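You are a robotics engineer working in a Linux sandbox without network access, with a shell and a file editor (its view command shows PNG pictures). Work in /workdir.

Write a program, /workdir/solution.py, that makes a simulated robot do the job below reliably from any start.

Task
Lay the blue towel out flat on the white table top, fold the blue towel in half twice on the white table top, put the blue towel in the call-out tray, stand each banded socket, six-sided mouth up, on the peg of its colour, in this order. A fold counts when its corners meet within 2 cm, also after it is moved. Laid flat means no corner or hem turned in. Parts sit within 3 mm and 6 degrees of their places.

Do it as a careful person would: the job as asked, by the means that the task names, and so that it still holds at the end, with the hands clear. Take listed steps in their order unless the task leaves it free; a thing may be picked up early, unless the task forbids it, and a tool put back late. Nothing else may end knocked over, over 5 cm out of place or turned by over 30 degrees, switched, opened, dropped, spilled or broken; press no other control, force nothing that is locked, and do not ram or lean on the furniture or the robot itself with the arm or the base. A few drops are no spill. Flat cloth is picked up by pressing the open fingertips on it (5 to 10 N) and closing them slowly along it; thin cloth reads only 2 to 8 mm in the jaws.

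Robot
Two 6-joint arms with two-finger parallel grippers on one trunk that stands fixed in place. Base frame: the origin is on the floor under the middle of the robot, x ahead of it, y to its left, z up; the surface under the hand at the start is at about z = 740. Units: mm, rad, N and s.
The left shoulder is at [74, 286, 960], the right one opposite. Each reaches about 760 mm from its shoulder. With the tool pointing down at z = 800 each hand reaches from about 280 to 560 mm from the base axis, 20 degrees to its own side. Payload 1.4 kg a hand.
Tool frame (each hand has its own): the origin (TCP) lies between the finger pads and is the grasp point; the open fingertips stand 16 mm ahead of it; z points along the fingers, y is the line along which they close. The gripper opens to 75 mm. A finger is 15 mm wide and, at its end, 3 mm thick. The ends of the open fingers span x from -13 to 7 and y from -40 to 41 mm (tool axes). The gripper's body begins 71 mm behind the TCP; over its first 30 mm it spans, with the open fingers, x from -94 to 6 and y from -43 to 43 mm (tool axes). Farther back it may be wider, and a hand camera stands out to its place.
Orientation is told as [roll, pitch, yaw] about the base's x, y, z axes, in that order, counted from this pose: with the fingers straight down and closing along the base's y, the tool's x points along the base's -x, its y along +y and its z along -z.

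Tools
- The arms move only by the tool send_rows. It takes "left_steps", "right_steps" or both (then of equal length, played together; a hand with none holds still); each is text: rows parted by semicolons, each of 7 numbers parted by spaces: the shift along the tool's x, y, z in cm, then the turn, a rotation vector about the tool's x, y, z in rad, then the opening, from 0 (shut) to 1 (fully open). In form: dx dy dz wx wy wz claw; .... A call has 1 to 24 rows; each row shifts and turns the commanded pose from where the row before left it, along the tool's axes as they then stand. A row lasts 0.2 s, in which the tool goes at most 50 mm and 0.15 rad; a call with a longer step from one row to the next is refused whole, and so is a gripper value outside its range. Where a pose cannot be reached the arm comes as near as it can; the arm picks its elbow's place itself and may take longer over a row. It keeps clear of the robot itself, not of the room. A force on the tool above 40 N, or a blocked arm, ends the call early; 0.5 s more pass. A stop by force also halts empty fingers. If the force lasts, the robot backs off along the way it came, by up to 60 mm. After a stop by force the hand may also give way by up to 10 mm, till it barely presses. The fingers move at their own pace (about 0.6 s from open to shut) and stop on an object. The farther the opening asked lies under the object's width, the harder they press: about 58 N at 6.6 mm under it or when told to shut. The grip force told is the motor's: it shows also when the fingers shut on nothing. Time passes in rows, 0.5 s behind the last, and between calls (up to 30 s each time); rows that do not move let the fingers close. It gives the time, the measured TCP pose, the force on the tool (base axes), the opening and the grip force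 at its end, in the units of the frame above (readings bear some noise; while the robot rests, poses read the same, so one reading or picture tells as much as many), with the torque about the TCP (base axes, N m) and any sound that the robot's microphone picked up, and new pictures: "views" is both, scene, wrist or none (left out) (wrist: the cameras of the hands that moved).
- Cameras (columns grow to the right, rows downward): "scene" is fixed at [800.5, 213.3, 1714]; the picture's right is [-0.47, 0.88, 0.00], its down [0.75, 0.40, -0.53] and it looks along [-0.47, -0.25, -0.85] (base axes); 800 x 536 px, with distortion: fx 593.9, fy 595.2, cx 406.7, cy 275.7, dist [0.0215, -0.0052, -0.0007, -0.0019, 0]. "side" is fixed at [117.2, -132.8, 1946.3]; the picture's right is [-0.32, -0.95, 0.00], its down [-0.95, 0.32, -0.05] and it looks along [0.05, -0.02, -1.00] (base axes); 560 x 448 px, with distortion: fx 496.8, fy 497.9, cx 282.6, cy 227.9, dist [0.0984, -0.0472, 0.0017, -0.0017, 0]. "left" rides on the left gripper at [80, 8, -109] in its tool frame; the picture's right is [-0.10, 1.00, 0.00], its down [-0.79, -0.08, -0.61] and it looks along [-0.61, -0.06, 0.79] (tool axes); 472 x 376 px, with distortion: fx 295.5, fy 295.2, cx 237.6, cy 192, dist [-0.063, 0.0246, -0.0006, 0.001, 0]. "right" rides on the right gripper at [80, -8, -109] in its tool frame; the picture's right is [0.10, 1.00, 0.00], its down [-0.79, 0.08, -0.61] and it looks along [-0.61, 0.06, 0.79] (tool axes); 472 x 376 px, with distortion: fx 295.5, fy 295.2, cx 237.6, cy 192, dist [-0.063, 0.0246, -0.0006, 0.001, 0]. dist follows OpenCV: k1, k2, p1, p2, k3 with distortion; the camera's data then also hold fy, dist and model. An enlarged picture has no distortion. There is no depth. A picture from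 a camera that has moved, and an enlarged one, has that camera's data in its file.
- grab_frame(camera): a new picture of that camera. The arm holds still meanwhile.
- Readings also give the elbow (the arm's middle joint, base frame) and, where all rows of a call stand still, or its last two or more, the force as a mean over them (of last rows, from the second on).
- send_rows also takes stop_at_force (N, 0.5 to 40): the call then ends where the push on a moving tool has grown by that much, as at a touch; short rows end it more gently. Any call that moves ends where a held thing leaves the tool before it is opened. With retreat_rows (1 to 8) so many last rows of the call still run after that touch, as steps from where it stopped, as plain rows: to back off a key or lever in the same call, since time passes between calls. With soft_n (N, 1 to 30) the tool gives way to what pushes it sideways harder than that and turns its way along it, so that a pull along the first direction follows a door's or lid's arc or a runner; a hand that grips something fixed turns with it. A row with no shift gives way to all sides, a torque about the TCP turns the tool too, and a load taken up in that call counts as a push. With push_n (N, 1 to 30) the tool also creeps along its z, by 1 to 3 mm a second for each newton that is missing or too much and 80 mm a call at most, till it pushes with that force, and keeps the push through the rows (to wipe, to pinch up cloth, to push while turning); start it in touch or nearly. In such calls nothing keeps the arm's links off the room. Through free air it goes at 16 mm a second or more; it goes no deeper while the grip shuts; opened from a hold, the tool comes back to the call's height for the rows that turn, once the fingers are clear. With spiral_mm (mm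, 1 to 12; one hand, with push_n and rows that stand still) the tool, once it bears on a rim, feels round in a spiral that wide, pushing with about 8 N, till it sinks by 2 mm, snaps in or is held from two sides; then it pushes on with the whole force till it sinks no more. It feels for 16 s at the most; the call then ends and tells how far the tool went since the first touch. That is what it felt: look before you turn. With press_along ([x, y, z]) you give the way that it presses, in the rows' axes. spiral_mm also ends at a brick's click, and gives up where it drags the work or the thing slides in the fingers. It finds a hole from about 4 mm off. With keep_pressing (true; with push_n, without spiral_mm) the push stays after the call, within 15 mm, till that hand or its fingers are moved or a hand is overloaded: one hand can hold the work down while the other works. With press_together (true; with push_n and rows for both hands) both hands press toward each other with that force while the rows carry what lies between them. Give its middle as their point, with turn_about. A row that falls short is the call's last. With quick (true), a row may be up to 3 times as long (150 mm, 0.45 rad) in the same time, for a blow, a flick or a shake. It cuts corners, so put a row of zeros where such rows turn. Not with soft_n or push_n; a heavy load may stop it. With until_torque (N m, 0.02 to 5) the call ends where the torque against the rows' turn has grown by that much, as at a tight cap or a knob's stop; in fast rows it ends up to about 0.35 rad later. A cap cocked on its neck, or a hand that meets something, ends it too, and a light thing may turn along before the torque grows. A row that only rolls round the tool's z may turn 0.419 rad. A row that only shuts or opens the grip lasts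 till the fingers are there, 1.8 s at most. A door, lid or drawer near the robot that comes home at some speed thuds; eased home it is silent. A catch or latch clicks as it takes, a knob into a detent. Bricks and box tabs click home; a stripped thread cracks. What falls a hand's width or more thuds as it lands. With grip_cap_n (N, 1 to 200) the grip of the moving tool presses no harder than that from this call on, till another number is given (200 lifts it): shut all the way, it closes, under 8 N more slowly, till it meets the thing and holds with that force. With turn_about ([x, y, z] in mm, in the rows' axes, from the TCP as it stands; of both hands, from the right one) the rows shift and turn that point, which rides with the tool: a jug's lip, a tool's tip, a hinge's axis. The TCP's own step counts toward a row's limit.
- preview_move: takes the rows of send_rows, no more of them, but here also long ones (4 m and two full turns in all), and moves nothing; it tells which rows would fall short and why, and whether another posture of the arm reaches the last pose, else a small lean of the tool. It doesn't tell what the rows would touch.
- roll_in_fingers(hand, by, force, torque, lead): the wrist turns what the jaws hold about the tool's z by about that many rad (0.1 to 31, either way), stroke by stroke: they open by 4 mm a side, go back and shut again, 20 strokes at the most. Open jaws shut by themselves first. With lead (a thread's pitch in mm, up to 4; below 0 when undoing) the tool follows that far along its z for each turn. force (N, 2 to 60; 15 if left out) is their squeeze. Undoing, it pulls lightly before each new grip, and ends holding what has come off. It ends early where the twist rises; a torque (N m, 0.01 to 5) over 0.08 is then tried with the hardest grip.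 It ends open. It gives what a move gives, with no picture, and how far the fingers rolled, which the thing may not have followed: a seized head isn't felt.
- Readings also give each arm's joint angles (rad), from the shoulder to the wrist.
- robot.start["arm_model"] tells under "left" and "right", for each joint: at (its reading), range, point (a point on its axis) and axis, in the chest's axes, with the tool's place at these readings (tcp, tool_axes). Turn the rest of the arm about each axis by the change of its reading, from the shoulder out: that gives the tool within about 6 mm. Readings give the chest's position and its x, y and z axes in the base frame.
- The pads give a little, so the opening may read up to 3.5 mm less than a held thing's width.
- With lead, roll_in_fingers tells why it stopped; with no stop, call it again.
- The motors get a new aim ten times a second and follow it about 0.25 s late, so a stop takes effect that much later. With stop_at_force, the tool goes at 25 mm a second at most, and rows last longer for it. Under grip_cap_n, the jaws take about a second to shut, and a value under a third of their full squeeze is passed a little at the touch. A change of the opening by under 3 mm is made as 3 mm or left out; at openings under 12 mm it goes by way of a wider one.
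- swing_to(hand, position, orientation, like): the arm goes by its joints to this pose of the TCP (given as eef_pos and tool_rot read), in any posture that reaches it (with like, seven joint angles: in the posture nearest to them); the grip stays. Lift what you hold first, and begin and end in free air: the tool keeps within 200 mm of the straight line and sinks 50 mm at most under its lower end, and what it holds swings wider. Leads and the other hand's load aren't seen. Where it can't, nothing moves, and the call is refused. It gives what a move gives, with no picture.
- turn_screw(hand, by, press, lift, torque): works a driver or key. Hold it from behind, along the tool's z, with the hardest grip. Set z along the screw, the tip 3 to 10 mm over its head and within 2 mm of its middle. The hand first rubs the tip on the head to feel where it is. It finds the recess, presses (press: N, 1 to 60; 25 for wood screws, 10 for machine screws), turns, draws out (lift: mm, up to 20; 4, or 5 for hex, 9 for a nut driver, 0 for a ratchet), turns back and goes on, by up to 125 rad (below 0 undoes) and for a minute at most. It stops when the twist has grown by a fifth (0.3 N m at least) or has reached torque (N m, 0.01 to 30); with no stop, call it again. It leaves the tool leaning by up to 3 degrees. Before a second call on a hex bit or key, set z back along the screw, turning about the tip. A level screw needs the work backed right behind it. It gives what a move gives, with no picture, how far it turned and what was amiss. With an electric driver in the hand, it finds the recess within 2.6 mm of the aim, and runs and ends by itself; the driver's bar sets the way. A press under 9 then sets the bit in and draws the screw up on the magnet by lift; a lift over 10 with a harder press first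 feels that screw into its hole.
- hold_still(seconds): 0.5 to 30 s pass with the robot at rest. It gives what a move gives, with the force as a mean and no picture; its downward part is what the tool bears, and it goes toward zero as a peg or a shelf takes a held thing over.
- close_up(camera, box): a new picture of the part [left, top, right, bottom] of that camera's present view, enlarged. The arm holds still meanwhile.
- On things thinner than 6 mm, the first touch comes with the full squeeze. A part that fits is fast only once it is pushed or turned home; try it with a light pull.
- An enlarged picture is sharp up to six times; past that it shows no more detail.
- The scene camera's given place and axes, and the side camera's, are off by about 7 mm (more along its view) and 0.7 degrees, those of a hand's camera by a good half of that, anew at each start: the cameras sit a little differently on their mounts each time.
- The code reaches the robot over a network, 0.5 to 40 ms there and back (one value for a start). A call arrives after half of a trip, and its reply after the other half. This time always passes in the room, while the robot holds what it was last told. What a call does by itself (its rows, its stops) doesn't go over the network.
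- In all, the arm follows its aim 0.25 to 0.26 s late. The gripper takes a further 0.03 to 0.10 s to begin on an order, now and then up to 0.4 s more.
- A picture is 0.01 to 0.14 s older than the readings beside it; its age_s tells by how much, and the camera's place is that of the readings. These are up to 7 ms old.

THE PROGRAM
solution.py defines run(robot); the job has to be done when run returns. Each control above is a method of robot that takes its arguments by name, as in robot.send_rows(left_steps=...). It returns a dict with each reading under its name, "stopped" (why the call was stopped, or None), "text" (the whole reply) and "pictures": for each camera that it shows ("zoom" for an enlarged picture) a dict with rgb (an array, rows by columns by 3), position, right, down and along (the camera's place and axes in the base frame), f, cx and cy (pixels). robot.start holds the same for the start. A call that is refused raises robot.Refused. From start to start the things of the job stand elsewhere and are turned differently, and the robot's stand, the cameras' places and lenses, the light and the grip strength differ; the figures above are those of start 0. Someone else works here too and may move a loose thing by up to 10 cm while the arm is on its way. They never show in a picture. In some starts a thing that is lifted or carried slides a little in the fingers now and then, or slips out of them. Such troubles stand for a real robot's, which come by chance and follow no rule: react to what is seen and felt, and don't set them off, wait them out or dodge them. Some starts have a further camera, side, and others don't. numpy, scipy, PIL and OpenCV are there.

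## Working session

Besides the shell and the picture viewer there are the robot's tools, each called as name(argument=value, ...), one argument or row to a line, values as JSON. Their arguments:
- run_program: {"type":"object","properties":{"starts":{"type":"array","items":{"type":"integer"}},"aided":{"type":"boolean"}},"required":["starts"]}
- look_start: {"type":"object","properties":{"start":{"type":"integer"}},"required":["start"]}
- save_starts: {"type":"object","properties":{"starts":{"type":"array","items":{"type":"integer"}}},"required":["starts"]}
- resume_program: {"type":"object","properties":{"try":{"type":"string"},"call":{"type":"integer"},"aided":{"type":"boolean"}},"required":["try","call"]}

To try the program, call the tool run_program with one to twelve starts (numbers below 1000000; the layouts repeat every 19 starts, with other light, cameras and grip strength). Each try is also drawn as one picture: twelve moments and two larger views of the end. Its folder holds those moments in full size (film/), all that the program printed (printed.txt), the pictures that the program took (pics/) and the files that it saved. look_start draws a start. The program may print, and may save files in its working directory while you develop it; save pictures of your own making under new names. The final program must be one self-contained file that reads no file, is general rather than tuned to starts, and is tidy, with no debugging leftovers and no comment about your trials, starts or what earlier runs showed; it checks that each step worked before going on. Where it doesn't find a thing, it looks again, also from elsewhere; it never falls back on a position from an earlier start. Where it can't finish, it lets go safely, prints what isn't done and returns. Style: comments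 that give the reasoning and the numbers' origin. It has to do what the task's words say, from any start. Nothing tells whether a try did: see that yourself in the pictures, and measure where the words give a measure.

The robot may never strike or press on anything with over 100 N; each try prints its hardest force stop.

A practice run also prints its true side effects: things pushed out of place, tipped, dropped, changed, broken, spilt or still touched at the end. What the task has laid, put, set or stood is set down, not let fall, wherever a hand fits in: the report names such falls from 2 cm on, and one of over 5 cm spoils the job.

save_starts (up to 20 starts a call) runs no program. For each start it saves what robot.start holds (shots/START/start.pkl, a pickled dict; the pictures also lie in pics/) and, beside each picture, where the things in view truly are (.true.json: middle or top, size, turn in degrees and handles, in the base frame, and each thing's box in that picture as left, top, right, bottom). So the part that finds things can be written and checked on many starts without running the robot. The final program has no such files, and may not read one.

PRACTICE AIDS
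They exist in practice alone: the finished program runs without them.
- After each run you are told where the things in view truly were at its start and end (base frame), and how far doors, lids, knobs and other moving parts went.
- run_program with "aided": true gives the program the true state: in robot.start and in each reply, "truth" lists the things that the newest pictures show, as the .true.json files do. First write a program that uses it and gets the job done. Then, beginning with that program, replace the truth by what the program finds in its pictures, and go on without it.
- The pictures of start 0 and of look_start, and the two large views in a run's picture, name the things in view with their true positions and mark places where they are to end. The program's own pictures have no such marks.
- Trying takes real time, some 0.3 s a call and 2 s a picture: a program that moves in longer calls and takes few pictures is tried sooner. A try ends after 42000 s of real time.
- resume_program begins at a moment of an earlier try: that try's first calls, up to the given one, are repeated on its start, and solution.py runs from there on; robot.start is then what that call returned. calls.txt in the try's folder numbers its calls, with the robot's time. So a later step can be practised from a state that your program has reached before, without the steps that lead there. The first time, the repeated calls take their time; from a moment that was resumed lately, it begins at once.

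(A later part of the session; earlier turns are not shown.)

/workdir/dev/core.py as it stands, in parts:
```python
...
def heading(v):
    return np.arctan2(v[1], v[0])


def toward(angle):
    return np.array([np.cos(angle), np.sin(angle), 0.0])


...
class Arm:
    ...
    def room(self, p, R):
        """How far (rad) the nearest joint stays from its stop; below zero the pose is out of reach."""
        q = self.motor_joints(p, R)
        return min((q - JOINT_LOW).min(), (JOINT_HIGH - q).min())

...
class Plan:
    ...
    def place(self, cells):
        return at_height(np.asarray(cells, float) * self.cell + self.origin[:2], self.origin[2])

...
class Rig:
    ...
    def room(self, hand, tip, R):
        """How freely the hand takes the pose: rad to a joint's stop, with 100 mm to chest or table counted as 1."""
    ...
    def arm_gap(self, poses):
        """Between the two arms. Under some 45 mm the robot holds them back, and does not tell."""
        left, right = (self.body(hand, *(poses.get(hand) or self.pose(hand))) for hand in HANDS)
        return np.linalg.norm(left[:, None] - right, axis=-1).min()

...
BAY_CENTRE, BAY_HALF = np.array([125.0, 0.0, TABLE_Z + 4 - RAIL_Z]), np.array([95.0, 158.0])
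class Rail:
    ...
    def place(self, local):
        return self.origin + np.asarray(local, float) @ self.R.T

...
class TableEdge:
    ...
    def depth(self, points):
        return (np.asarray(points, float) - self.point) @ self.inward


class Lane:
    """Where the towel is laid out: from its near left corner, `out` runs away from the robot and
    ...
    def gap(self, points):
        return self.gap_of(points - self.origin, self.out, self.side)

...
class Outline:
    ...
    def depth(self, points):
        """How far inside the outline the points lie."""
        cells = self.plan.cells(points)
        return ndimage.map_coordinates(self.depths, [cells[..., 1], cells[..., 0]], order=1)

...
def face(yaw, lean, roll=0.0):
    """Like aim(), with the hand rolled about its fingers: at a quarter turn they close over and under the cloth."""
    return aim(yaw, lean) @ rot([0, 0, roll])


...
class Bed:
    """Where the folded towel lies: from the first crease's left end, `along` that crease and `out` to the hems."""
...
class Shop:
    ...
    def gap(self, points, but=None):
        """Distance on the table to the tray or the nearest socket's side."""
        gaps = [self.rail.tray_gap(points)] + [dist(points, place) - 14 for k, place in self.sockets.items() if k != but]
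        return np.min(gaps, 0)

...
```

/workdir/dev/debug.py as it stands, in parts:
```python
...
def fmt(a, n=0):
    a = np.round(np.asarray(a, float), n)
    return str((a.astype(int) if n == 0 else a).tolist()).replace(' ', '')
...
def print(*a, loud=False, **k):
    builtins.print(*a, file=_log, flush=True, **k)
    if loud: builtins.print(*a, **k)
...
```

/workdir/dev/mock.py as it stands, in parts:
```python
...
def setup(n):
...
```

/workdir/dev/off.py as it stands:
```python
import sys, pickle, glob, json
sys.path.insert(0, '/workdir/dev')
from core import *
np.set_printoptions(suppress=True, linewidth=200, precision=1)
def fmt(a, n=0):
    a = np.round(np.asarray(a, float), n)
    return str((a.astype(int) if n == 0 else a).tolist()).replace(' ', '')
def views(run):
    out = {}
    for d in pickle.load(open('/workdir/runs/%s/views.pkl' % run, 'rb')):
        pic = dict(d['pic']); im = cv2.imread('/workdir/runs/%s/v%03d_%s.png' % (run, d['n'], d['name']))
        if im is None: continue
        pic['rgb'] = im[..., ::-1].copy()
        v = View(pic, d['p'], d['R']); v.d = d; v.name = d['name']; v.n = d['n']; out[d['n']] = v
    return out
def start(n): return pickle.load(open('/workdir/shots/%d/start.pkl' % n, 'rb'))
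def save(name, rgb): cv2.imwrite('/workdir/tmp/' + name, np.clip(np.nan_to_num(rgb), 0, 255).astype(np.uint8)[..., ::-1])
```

```bash
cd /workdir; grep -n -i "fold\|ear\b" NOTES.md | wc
```

```text
     36    1491    8951
mm loses towel.
```

```bash
cd /workdir
cat dev/mock.py | head -60; cat dev/t54.py; cat dev/p36.py; cat dev/q.py; sed -n 255,268p src/62_lay.py; sed -n 1,45p src/45_table.py
```

```text
"""Kinematic mock: exercises the towel's code paths and checks reach, for any saved start."""
from off import *
import core, time, builtins
LOG = []
core.fmt = fmt; core.Q = {}
for n in ('check_sockets', 'check_one', 'check_held', 'snap', 'true_corners', 'fold_data'): setattr(core, n, lambda *a: None)
core.print = lambda *a, **k: LOG.append(' '.join(map(str, a)))
class Refused(Exception): pass
class Robot:
    Refused = Refused
    def __init__(s, n): s.start = start(n); s.r = {k: v for k, v in s.start.items() if k != 'pictures'}; s.r['stopped'] = None; s.notes = []
    def hold_still(s, seconds): s.r['clock'] += seconds + .8; return dict(s.r)
    def send_rows(s, **a):
        paths = {}
        for h in HANDS:
            if h + '_steps' not in a: continue
            p, R = s.rig.arms[h].read(s.r); rows = np.array([[float(v) for v in r.split()] for r in a[h + '_steps'].split(';')])
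            assert np.linalg.norm(rows[:, :3], axis=1).max() <= 5 and np.linalg.norm(rows[:, 3:6], axis=1).max() <= .15 and len(rows) <= 24
            paths[h] = []
            for r in rows: p = p + R @ r[:3] * 10; R = R @ rot(r[3:6]); paths[h].append((p + R @ FINGER_END, R))
            if 'push_n' in a and abs((R @ a['press_along'])[2]) > .9: p = p + UP * (TABLE_Z + 2 - (p + R @ FINGER_END)[2])
            s.r[h + '_eef_pos'] = p; s.r[h + '_tool_rot'] = Rotation.from_matrix(R @ FINGERS_DOWN).as_euler('xyz'); s.r[h + '_opening'] = max(rows[-1, 6] * 75, 3)
        for i in range(len(rows)):
            gap = s.rig.arm_gap({h: paths[h][i] for h in paths})
            room = min(s.rig.room(h, *paths[h][i]) for h in paths)
            if gap < 45 or room < 0.015:
                import traceback
                s.notes.append('%s gap %.0f room %.2f %s' % ([f.name + ':' + f.line[:38] for f in traceback.extract_stack() if f.name not in ('send_rows', 'call', 'send', 'move', 'carry', 'go', 'shift')][-1], gap, room, ''.join(h[0] + fmt(paths[h][i][0]) for h in paths if s.rig.room(h, *paths[h][i]) == room))); break
        s.r['clock'] += .2 * len(rows) + .7
        return dict(s.r)
def things(n): return {t['name'] + ('_bay' if 'top' in t and 'tray' in t['name'] else ''): t for f in glob.glob('/workdir/shots/%d/pics/*.true.json' % n) for t in json.load(open(f))['things']}
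def setup(n):
    robot = Robot(n); rig = robot.rig = Rig(robot); T = things(n); bay = T['call-out tray_bay']; yaw = np.radians(bay['yaw'] + 90)
    shop = Shop.__new__(Shop); shop.rig = rig; shop.rail = Rail(*(np.array(bay['top']) - rot([0, 0, yaw]) @ BAY_CENTRE)[:2], yaw); rig.ground = shop.ground; shop.bay_filling = 0
    top = T['white table top']; shop.edge = TableEdge.__new__(TableEdge); shop.edge.inward = toward(np.radians(top['yaw'] - 90)); shop.edge.inward *= np.sign(shop.edge.inward[0])
    shop.edge.point = np.array(top['top']) - 335 * shop.edge.inward
    shop.sockets = {COLOURS.index(k.split()[0]): np.array(t['centre']) for k, t in T.items() if 'socket' in k}
    shop.follow_tray = lambda: None; rig.poly = None; rig.T = T
    def look(name, points=None):
        rig.steady(name); v = rig.outlook(name); im = np.full(v.rgb.shape, 200, np.uint8); poly = rig.poly
        ring = np.vstack([np.linspace(a, b, 30) for a, b in zip(poly, np.roll(poly, -1, 0))])
        if name in HANDS: ring = ring[(ring - v.p) @ v.R[:, 2] > 20]
        if len(ring) > 3: cv2.fillPoly(im, [np.int32(np.clip(v.pixels(ring), -3000, 3000) * 16)], (50, 80, 190), cv2.LINE_AA, 4)
        return View(dict(v.picture, rgb=im), v.p, v.R)
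    rig.look = rig.look_at = look
    return robot, rig, shop
def rect(o, a, b): return at_height(np.array([o, o + a, o + a + b, o + b]), CLOTH_Z)
if __name__ == '__main__':
  for n in map(int, sys.argv[1:]):
    t0 = time.time(); robot, rig, shop = setup(n); out = []
    c = np.array(rig.T['blue towel']['corners']); rig.poly = at_height(cv2.boxPoints(cv2.minAreaRect(np.float32(c[:, :2]))), CLOTH_Z); first = rig.poly
    class S:
        survey = lambda s, w: None
        def clear(s, test):
            s.k = [k for k, p in shop.sockets.items() if test(p, 0)]; m = Sockets(shop); m.sights = [type('F', (), dict(clutter=lambda s, p: np.zeros(len(p))))()]
            for k in shop.sockets: m.mouths[k] = UP
            for k in s.k:
                p = m.plan(k, lambda spot: not test(spot, 15)); out.append('%s%s' % (COLOURS[k][:3], '+%.0f' % dist(p[1][0], m.places[k]) if p else 'X'))
                if p: m.places[k] = p[1][0]
    rig.park(); clear_lane(shop, S()); lane = shop.lane; t1 = time.time()
from mock import *
for n in map(int, sys.argv[1:]):
    robot, rig, shop = setup(n); shop.lane = Lane(shop.rail, shop.edge, []); shop.sockets = {k: p for k, p in shop.sockets.items() if shop.lane.gap(p) > 65}
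    P = FoldPlans(shop); t0 = time.time(); LOG.clear()
    try: bed = P.best_bed()
    except GiveUp as e: print(n, e); continue
    print(n, LOG[-1], '%.0fs' % (time.time() - t0), 'gaps', [round(rig.arm_gap(P.carrying(bed, *a)[1])) for a in ((125, 145, 0.75), (60, 85, 1), (12, 38, 1), (0, 12, 1))], P.into_tray(bed)[1], 'top', fmt((P.handover(bed)[1][-1][0] - bed.corner) @ bed.along))
# from a resumed moment: carry on with the job from state Q['done']
@guarded
def run(robot):
    rig, shop, q = restore(robot)
    t = Towel(shop); t.middle = shop.lane.place(100, TOWEL_LONG / 2)
    steps = t.fold_lengthwise, t.fold_across, t.put_in_tray
    if 'along' in q: t.along = toward(np.radians(q['along']))
    outline = t.survey()[0]
    for done in range(q['done'], q.get('last', 3)):
        made = steps[done](outline)
        t.put_down(); outline = t.survey()[0]
        print('STEP', done, made, loud=True); metrics('state%d' % (done + made), t); snap(t, 'end%d' % done)
        ok = [lambda: t.is_folded(outline, TOWEL_LONG), lambda: t.is_folded(outline, PACKET_LONG), lambda: t.is_in_tray(outline)][done]()
        print('ok', ok, loud=True)
        if not made: break
"""q.py RUN CALL "k=v,..." ... : queue experiments"""
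import sys, pickle, time
for i, a in enumerate(sys.argv[3:] or ['']):
    pickle.dump(dict(run=sys.argv[1], call=int(sys.argv[2]), **eval('dict(%s)' % a)), open('/workdir/tmp/queue/%.3f_%d.pkl' % (time.time(), i), 'wb'))
        if not self.carry(self.hem_poses(span, way), speed=130):
            return False
        down = self.hem_poses(span, [(last + 15, SET_DOWN)])
        for hand, [(tip, R)] in down.items():  # level jaws keep the gripper's body off the chest
            lean = self.rig.least_lean(hand, [tip, tip - 60 * self.lane.out], yaw_of(R))
            down[hand] = [(tip, R if lean is None else aim(yaw_of(R), lean))]
        if not self.carry(down, speed=SLOW):
            return False
        # The fingertips press on the cloth and open, the trailing ones at rest; then they wipe the ridge flat.
        opening = PINCH_OPENING + 8
        self.rig.set_jaws(HANDS, [0] * 8, **self.pressing(HANDS, WIPE_FORCE + 0.5))
        self.wipe([(opening / 16, 0, opening * k / 8) for k in range(1, 9)] + [(5, 1.5, opening)] * 8)
        self.middle = self.lane.place(TOWEL_SHORT / 2, span / 2)
        return True


# ----------------------------------------------------------------------------------------------
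# The room on the table
# ----------------------------------------------------------------------------------------------

SOCKET_BERTH = 65.0  # between a socket's middle and the cloth, as the hanging towel swings and flares
LONGEST_RUN = 410.0  # the towel's width, and some 110 mm over which it is drawn smooth


class TableEdge:
    """The table's front edge: the one long line before the tray that all views put in the same place."""

    def __init__(self, rail, views):
        """`views` have their poses in the rail's frame."""
        across, along = np.arange(-380.0, -80), np.arange(-420.0, 200, 8)
        best = (-1.0, 0.0, 0.0)
        for slant in np.arange(-0.2, 0.201, 0.01):  # the tray may stand some 10 degrees askew
            points = at_height(np.stack(np.broadcast_arrays(across + slant * along[:, None], along[:, None]), -1), TABLE_Z - RAIL_Z)
            votes = 0
            for view in views:
                light = np.log(20 + view.sample(points).mean(-1))
                slope = np.abs(ndimage.gaussian_filter1d(light, 1.5, order=1, axis=1))
                line = np.nan_to_num(np.minimum(slope, 0.015)).mean(0)
                votes = votes + ndimage.maximum_filter1d(line - ndimage.median_filter(line, 31), 5)
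            votes = votes * (np.abs(across - across.mean()) < 130)  # the filters fail at the ends
            best = max(best, (votes.max(), across[votes.argmax()], slant))
        self.point = rail.place([best[1], 0, 0])
        self.inward = rail.R @ unit([1, -best[2], 0])

    def depth(self, points):
        return (np.asarray(points, float) - self.point) @ self.inward


class Lane:
    """Where the towel is laid out: from its near left corner, `out` runs away from the robot and
    `side` to the right. The left hand holds the left end, the right hand the right end."""

    def __init__(self, rail, edge, sockets):
        x, y, yaw = (a.reshape(-1, 1) for a in np.meshgrid(np.arange(195.0, 400, 10), np.arange(-450.0, 450, 10),
                                                           np.arange(-0.6, 0.61, 0.05)))
        origin = np.c_[x, y, 0 * x + CLOTH_Z]
        out, side = np.c_[np.cos(yaw), np.sin(yaw), 0 * x], np.c_[np.sin(yaw), -np.cos(yaw), 0 * x]
        near_left, far_left = origin, origin + TOWEL_SHORT * out
        near_right, far_right = near_left + TOWEL_DIAGONAL * side, far_left + TOWEL_DIAGONAL * side
```

```bash
cd /workdir/dev; cat > t56.py <<'E'
from mock import *
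def feas(rig, hand, tip, opts, n=12):
    out = []
    for c, (y, l, r) in opts:
        R = face(y, l, r)
        if rig.room(hand, tip, R) > 0.05:
            out.append((c, (tip, R), (y, l, r)))
            if len(out) >= n: break
    return out
def pair(rig, bed, a, up, sign, high):
    ha, ho = heading(bed.along), heading(bed.out)
    L = sorted([(abs(dy) + (0.2 * abs(l - 1) if high else abs(l - .95)) + 1.6 * s, (ha + dy, l, sign * np.pi / 2 * (1 - s))) for dy in np.arange(-4, 5) * .15 for l in (np.arange(.6, 1.7, .15) if high else (.65, .8, .95)) for s in (0, .12, .25)])
    Rr = sorted([(abs(dy) + .6 * abs(l - (1.2 if high else .95)) + (0.3 if high else 1.6) * s, (ho + .3 + dy, l, -np.pi / 2 * (1 - s))) for dy in np.arange(-4, 5) * .15 for l in (np.arange(.6, 1.6, .15) if high else (.5, .65, .8, .95)) for s in ((0, .25, .5, .75) if high else (0, .12, .25))])
    ls, rs = feas(rig, 'left', bed.place(a + 30, 125, up), L), feas(rig, 'right', bed.place(a + 28, 24, up + 8), Rr)
    if not ls or not rs: return (np.inf, 'L' * (not ls) + 'R' * (not rs))
    f = lambda l, r: l[0] + r[0] + max(70 - rig.arm_gap({'left': l[1], 'right': r[1]}), 0) / 15
    r = min(rs, key=lambda r: f(ls[0], r)); l = min(ls, key=lambda l: f(l, r))
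    return f(l, r), l, r
if __name__ == '__main__':
  n = int(sys.argv[1]); robot, rig, shop = setup(n); shop.lane = Lane(shop.rail, shop.edge, []); shop.sockets = {}
  res = []
  for x, y, yaw in product(range(250, 420, 30), np.arange(-120, 121, 30) + shop.lane.origin[1] - 30, range(-85, 20, 15)):
    bed = Bed([x, y, 0], toward(np.radians(yaw)))
    swept = np.array([bed.place(a, o) for a in np.linspace(-70, 240, 7) for o in (-10, 70, 157)])
    if shop.gap(swept).min() < 10 or shop.edge.depth(swept).min() < 5 or swept[:, 0].min() < 185: continue
    for sign in (1, -1):
        c0 = pair(rig, bed, 0, 12, sign, False)[0]
        if c0 > 1: continue
        cs = [c0] + [pair(rig, bed, a, up, sign, True)[0] for a, up in ((190, 200), (-80, 430))]
        res.append((sum(cs), x, y, yaw, sign, cs))
  for yaw in range(-85, 20, 15):
    for r in sorted(r for r in res if r[3] == yaw)[:1]: print(n, '%.2f' % r[0], r[1:5], fmt(r[5], 2))
E
(for n in 0 7; do timeout 560 python3 t56.py $n; done > /tmp/a.txt 2>&1 &) ; for n in 5 11; do timeout 280 python3 t56.py $n; done; sleep 5; cat /tmp/a.txt
```

```text
5 2.32 (280, np.float64(-190.0), -85, -1) [0.97,1.31,0.04]
5 inf (280, np.float64(-280.0), -70, -1) [0.98,inf,0.01]
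5 inf (250, np.float64(-400.0), -55, -1) [0.6,inf,inf]
5 inf (250, np.float64(-400.0), -40, -1) [0.45,inf,inf]
5 inf (280, np.float64(-400.0), -25, -1) [0.45,inf,inf]
5 inf (280, np.float64(-400.0), -10, -1) [0.6,1.34,inf]
11 0.11 (370, np.float64(60.0), -85, -1) [0.0,0.01,0.1]
11 0.02 (370, np.float64(0.0), -70, -1) [0.0,0.01,0.01]
11 0.02 (340, np.float64(0.0), -55, -1) [0.0,0.01,0.01]
11 0.10 (310, np.float64(-60.0), -40, -1) [0.0,0.09,0.01]
11 0.40 (280, np.float64(30.0), -25, -1) [0.3,0.09,0.01]
11 0.80 (340, np.float64(30.0), -10, 1) [0.55,0.16,0.09]
0 2.07 (280, np.float64(-190.0), -85, -1) [0.72,1.31,0.04]
0 inf (310, np.float64(-280.0), -70, -1) [0.83,inf,0.04]
0 inf (310, np.float64(-310.0), -55, -1) [1.0,inf,0.24]
0 inf (280, np.float64(-310.0), -25, -1) [0.79,0.84,inf]
0 inf (280, np.float64(-310.0), -10, -1) [0.9,0.95,inf]
0 inf (280, np.float64(-310.0), 5, 1) [0.79,1.25,inf]
7 1.15 (280, np.float64(-120.0), -85, -1) [0.92,0.22,0.01]
7 0.81 (310, np.float64(-180.0), -70, 1) [0.58,0.22,0.01]
7 0.54 (310, np.float64(-180.0), -55, 1) [0.34,0.19,0.01]
7 1.19 (280, np.float64(-180.0), -40, -1) [0.94,0.24,0.01]
7 inf (280, np.float64(-330.0), -25, -1) [0.6,0.75,inf]
7 inf (280, np.float64(-330.0), -10, -1) [0.9,1.04,inf]
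7 inf (280, np.float64(-330.0), 5, 1) [1.0,1.37,inf]
```

```bash
cd /workdir/dev; cat > t57.py <<'E'
from t56 import *
n = int(sys.argv[1]); robot, rig, shop = setup(n); shop.lane = Lane(shop.rail, shop.edge, []); shop.sockets = {}
print(n, 'edge', fmt(shop.edge.point), fmt(shop.edge.inward, 2), 'tray', fmt([shop.rail.place(BAY_CENTRE + s * np.r_[BAY_HALF, 0]) for s in (-1, 1)]))
for yaw in range(-85, 20, 15):
  res = []
  for x in range(240, 380, 20):
    for y in np.arange(120, -200, -10) + shop.lane.origin[1]:
        bed = Bed([x, y, 0], toward(np.radians(yaw)))
        swept = np.array([bed.place(a, o) for a in np.linspace(-45, 240, 9) for o in (-5, 70, 152)])
        if shop.gap(swept).min() > 10 and shop.edge.depth(swept).min() > 5 and swept[:, 0].min() > 185: break
    else: continue
    for sign in (1, -1):
        c0 = pair(rig, bed, 0, 12, sign, False)
        if c0[0] > 1.5: continue
        cs = [c0] + [pair(rig, bed, a, up, sign, True) for a, up in ((190, 200), (-45, 420))]
        res.append((sum(min(c[0], 3) for c in cs), x, int(y), sign, [c[1] if c[0] == np.inf else round(float(c[0]), 2) for c in cs]))
  for r in sorted(res)[:1]: print(yaw, '%.2f' % r[0], r[1:])
E
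(for n in 0 7; do timeout 280 python3 t57.py $n; done > /tmp/a.txt 2>&1 &) ; for n in 5 1; do timeout 280 python3 t57.py $n; done; sleep 15; cat /tmp/a.txt
```

```text
5 edge [67,-308,740] [0.71,-0.71,0.0] tray [[499,-186,744],[857,-96,744]]
-85 1.29 (280, -160, -1, [0.92, 0.33, 0.04])
-70 1.09 (280, -170, -1, [0.86, 0.22, 0.01])
-55 0.96 (300, -220, 1, [0.55, 0.33, 0.09])
-25 4.53 (300, -330, -1, [0.75, 0.78, 'R'])
-10 4.86 (300, -390, -1, [0.6, 1.25, 'R'])
5 7.03 (320, -430, -1, [1.03, 'R', 'R'])
1 edge [165,-470,740] [1.0,0.0,0.0] tray [[384,-78,744],[574,238,744]]
-85 1.01 (320, -160, 1, [0.79, 0.18, 0.04])
-70 1.21 (300, -190, -1, [0.65, 0.55, 0.01])
-55 1.26 (300, -220, 1, [0.85, 0.33, 0.09])
-10 4.44 (340, -260, 1, [0.6, 0.84, 'R'])
5 4.32 (360, -270, 1, [0.3, 1.02, 'R'])
0 edge [165,-470,740] [1.0,0.0,0.0] tray [[384,-78,744],[574,238,744]]
-85 1.01 (320, -160, 1, [0.79, 0.18, 0.04])
-70 1.21 (300, -190, -1, [0.65, 0.55, 0.01])
-55 1.26 (300, -220, 1, [0.85, 0.33, 0.09])
-10 4.44 (340, -260, 1, [0.6, 0.84, 'R'])
5 4.32 (360, -270, 1, [0.3, 1.02, 'R'])
7 edge [67,-237,740] [0.71,-0.71,0.0] tray [[499,-115,744],[857,-25,744]]
-85 1.12 (280, -90, -1, [0.92, 0.19, 0.01])
-70 0.49 (300, -140, 1, [0.39, 0.09, 0.01])
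-55 0.51 (300, -150, -1, [0.34, 0.16, 0.01])
-40 0.87 (280, -170, -1, [0.55, 0.24, 0.09])
-10 4.55 (300, -320, -1, [0.6, 0.95, 'R'])
5 4.90 (280, -320, 1, [0.64, 1.25, 'R'])
```

```bash
cd /workdir/dev; cat > t58.py <<'E'
from mock import *
for n, x, y, yaw in ((0, 320, -200, -85), (0, 320, -230, -70), (7, 310, -170, -70), (7, 320, -180, -55), (5, 300, -210, -70), (11, 340, 0, -55)):
    robot, rig, shop = setup(n); shop.lane = Lane(shop.rail, shop.edge, []); shop.sockets = {}
    bed = Bed([x, y, 0], toward(np.radians(yaw))); ha, ho = heading(bed.along), heading(bed.out)
    print(n, x, y, yaw)
    for sign in (1, -1):
      row = []
      for dy in (-.3, -.15, 0, .15):
        L = face(ha + dy, .85, sign * np.pi / 2); tl = bed.place(28, 105, 20)
        if min(rig.room('left', tl, L), rig.room('left', bed.place(28, 125, 14), L), rig.room('left', tl - 50 * L[:, 2], L)) < .04: continue
        gaps = []
        for ga in (28, 58):
          for ask in (.3, .6):
            R = face(ho + ask, .9, -np.pi / 2 * .8); tr = bed.place(ga + 5, 45, 62)
            gaps.append(round(rig.arm_gap({'left': (tl, L), 'right': (tr, R)})) if rig.room('right', tr, R) > .04 else -1)
        row.append('%.2f %s' % (dy, fmt(gaps)))
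      print('  ', sign, ' '.join(row))
E
python3 t58.py
```

```text
0 320 -200 -85
   1 0.15 [29,47,38,58]
   -1 0.00 [43,65,56,83] 0.15 [25,51,41,67]
0 320 -230 -70
   1 -0.15 [50,-1,60,-1] 0.00 [43,-1,51,-1] 0.15 [29,-1,38,-1]
   -1 -0.30 [72,-1,90,-1] -0.15 [56,-1,73,-1] 0.00 [43,-1,56,-1] 0.15 [25,-1,41,-1]
7 310 -170 -70
   1 -0.15 [50,66,60,81] 0.00 [43,54,51,70] 0.15 [29,47,38,58]
   -1 -0.30 [72,81,90,95] -0.15 [56,79,73,93] 0.00 [43,65,56,83] 0.15 [25,51,41,67]
7 320 -180 -55
   1 -0.30 [61,-1,71,-1] -0.15 [50,-1,60,-1] 0.00 [43,-1,51,-1] 0.15 [29,-1,38,-1]
   -1 -0.30 [72,-1,90,-1] -0.15 [56,-1,73,-1] 0.00 [43,-1,56,-1] 0.15 [25,-1,41,-1]
5 300 -210 -70
   1 -0.15 [-1,-1,60,-1] 0.00 [-1,-1,51,-1] 0.15 [-1,-1,38,-1]
   -1 -0.30 [-1,-1,90,-1] -0.15 [-1,-1,73,-1] 0.00 [-1,-1,56,-1] 0.15 [-1,-1,41,-1]
11 340 0 -55
   1 0.00 [43,54,51,70] 0.15 [29,47,38,58]
   -1 -0.30 [72,83,90,97] -0.15 [56,79,73,95] 0.00 [43,65,56,83] 0.15 [25,51,41,67]
```

```bash
cd /workdir; grep -h "as_seen" runs/078_start*/log.txt runs/08[6-9]*/log.txt | awk '{print $2,$4}' | head -40 | paste - - -; grep -h SNAP runs/089_start7/log.txt | cut -c1-220
```

```text
[-3.633,-0.999,0.011,-0.002] 1.00	[-7.11,-8.228,0.017,-0.012] 0.97	[-1.606,0.052,0.002,-0.001] 1.00
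[-7.268,-6.976,0.01,-0.004] 1.00	[-2.517,-7.903,0.011,-0.007] 1.00	[-7.309,-1.902,0.012,0.0] 0.99
[-16.497,-6.773,0.009,-0.009] 0.99	[-6.834,-4.746,0.006,-0.028] 0.98	[-9.519,-8.952,0.01,0.007] 0.96
[-0.509,2.376,-0.0,0.026] 1.00	[-10.34,-3.962,0.015,0.005] 0.96	[-3.437,-1.973,0.007,-0.004] 1.00
[-0.862,1.508,-0.002,0.028] 0.97	[-10.275,-4.277,0.002,0.007] 0.97	[-3.937,-3.091,0.01,0.003] 1.00
[5.226,-3.27,-0.0,0.006] 0.99	[-7.503,-1.914,0.014,-0.016] 0.99	[-4.574,-1.871,0.01,-0.002] 1.00
[7.073,-2.435,-0.024,0.031] 0.73	[-1.094,-1.868,0.005,0.001] 1.00	[-3.773,-7.535,0.01,0.002] 1.00
[-0.787,-5.14,0.007,-0.003] 1.00	[-3.663,-2.08,-0.011,0.033] 0.71	[2.513,-3.662,-0.001,0.017] 0.99
[-0.117,-8.554,0.006,0.012] 1.00	[0.073,-7.6,0.01,0.011] 1.00	[1.624,-2.914,-0.006,0.063] 0.99
[2.838,-0.08,0.001,-0.003] 1.00	[1.428,7.242,0.004,-0.015] 1.00	[4.1,-19.917,0.022,-0.021] 0.97
[1.677,-4.596,0.002,0.015] 0.99	[0.189,-9.448,-0.001,0.01] 1.00	[6.239,-14.251,0.011,-0.018] 0.97
SNAP end0 176     towel [[488,-579,741],[490,-573,742],[454,-139,743],[454,-144,741]] 0.52 top 756.0 apart ['6', '441']
SNAP up 188 [[131,7,101],[179,29,73],[21,149,3],[25,148,1]] r[216,30,185] o2.3 gap 631
SNAP before 193 [[134,5,101],[179,30,73],[21,149,3],[25,148,1]] l[122,54,113] o75.1 r[216,30,185] o2.3 gap 136
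SNAP astride 197 [[180,-7,95],[179,30,73],[21,149,3],[25,148,1]] l[192,32,76] o75.1 r[216,30,185] o2.3 gap 84
SNAP taken 201 [[192,29,91],[176,34,73],[22,149,3],[25,148,1]] l[191,32,73] o2.9 r[216,30,185] o2.3 gap 85
SNAP at145 203 [[154,101,153],[147,125,150],[21,148,3],[25,148,1]] l[159,123,148] o2.6 r[153,25,154] o2.3 gap 84
SNAP at85 205 [[84,104,87],[79,128,89],[21,148,3],[24,148,1]] l[91,124,84] o2.6 r[87,24,93] o2.3 gap 70
SNAP at38 207 [[34,106,40],[29,130,42],[20,148,3],[24,148,1]] l[42,126,38] o2.6 r[43,26,46] o2.3 gap 83
SNAP at12 209 [[30,108,22],[23,132,22],[21,148,3],[24,148,1]] l[36,127,15] o2.9 r[26,23,21] o2.3 gap 75
SNAP end1 220 [[-46,149,1],[20,140,4],[20,149,2],[24,148,1]]  gap 640
```

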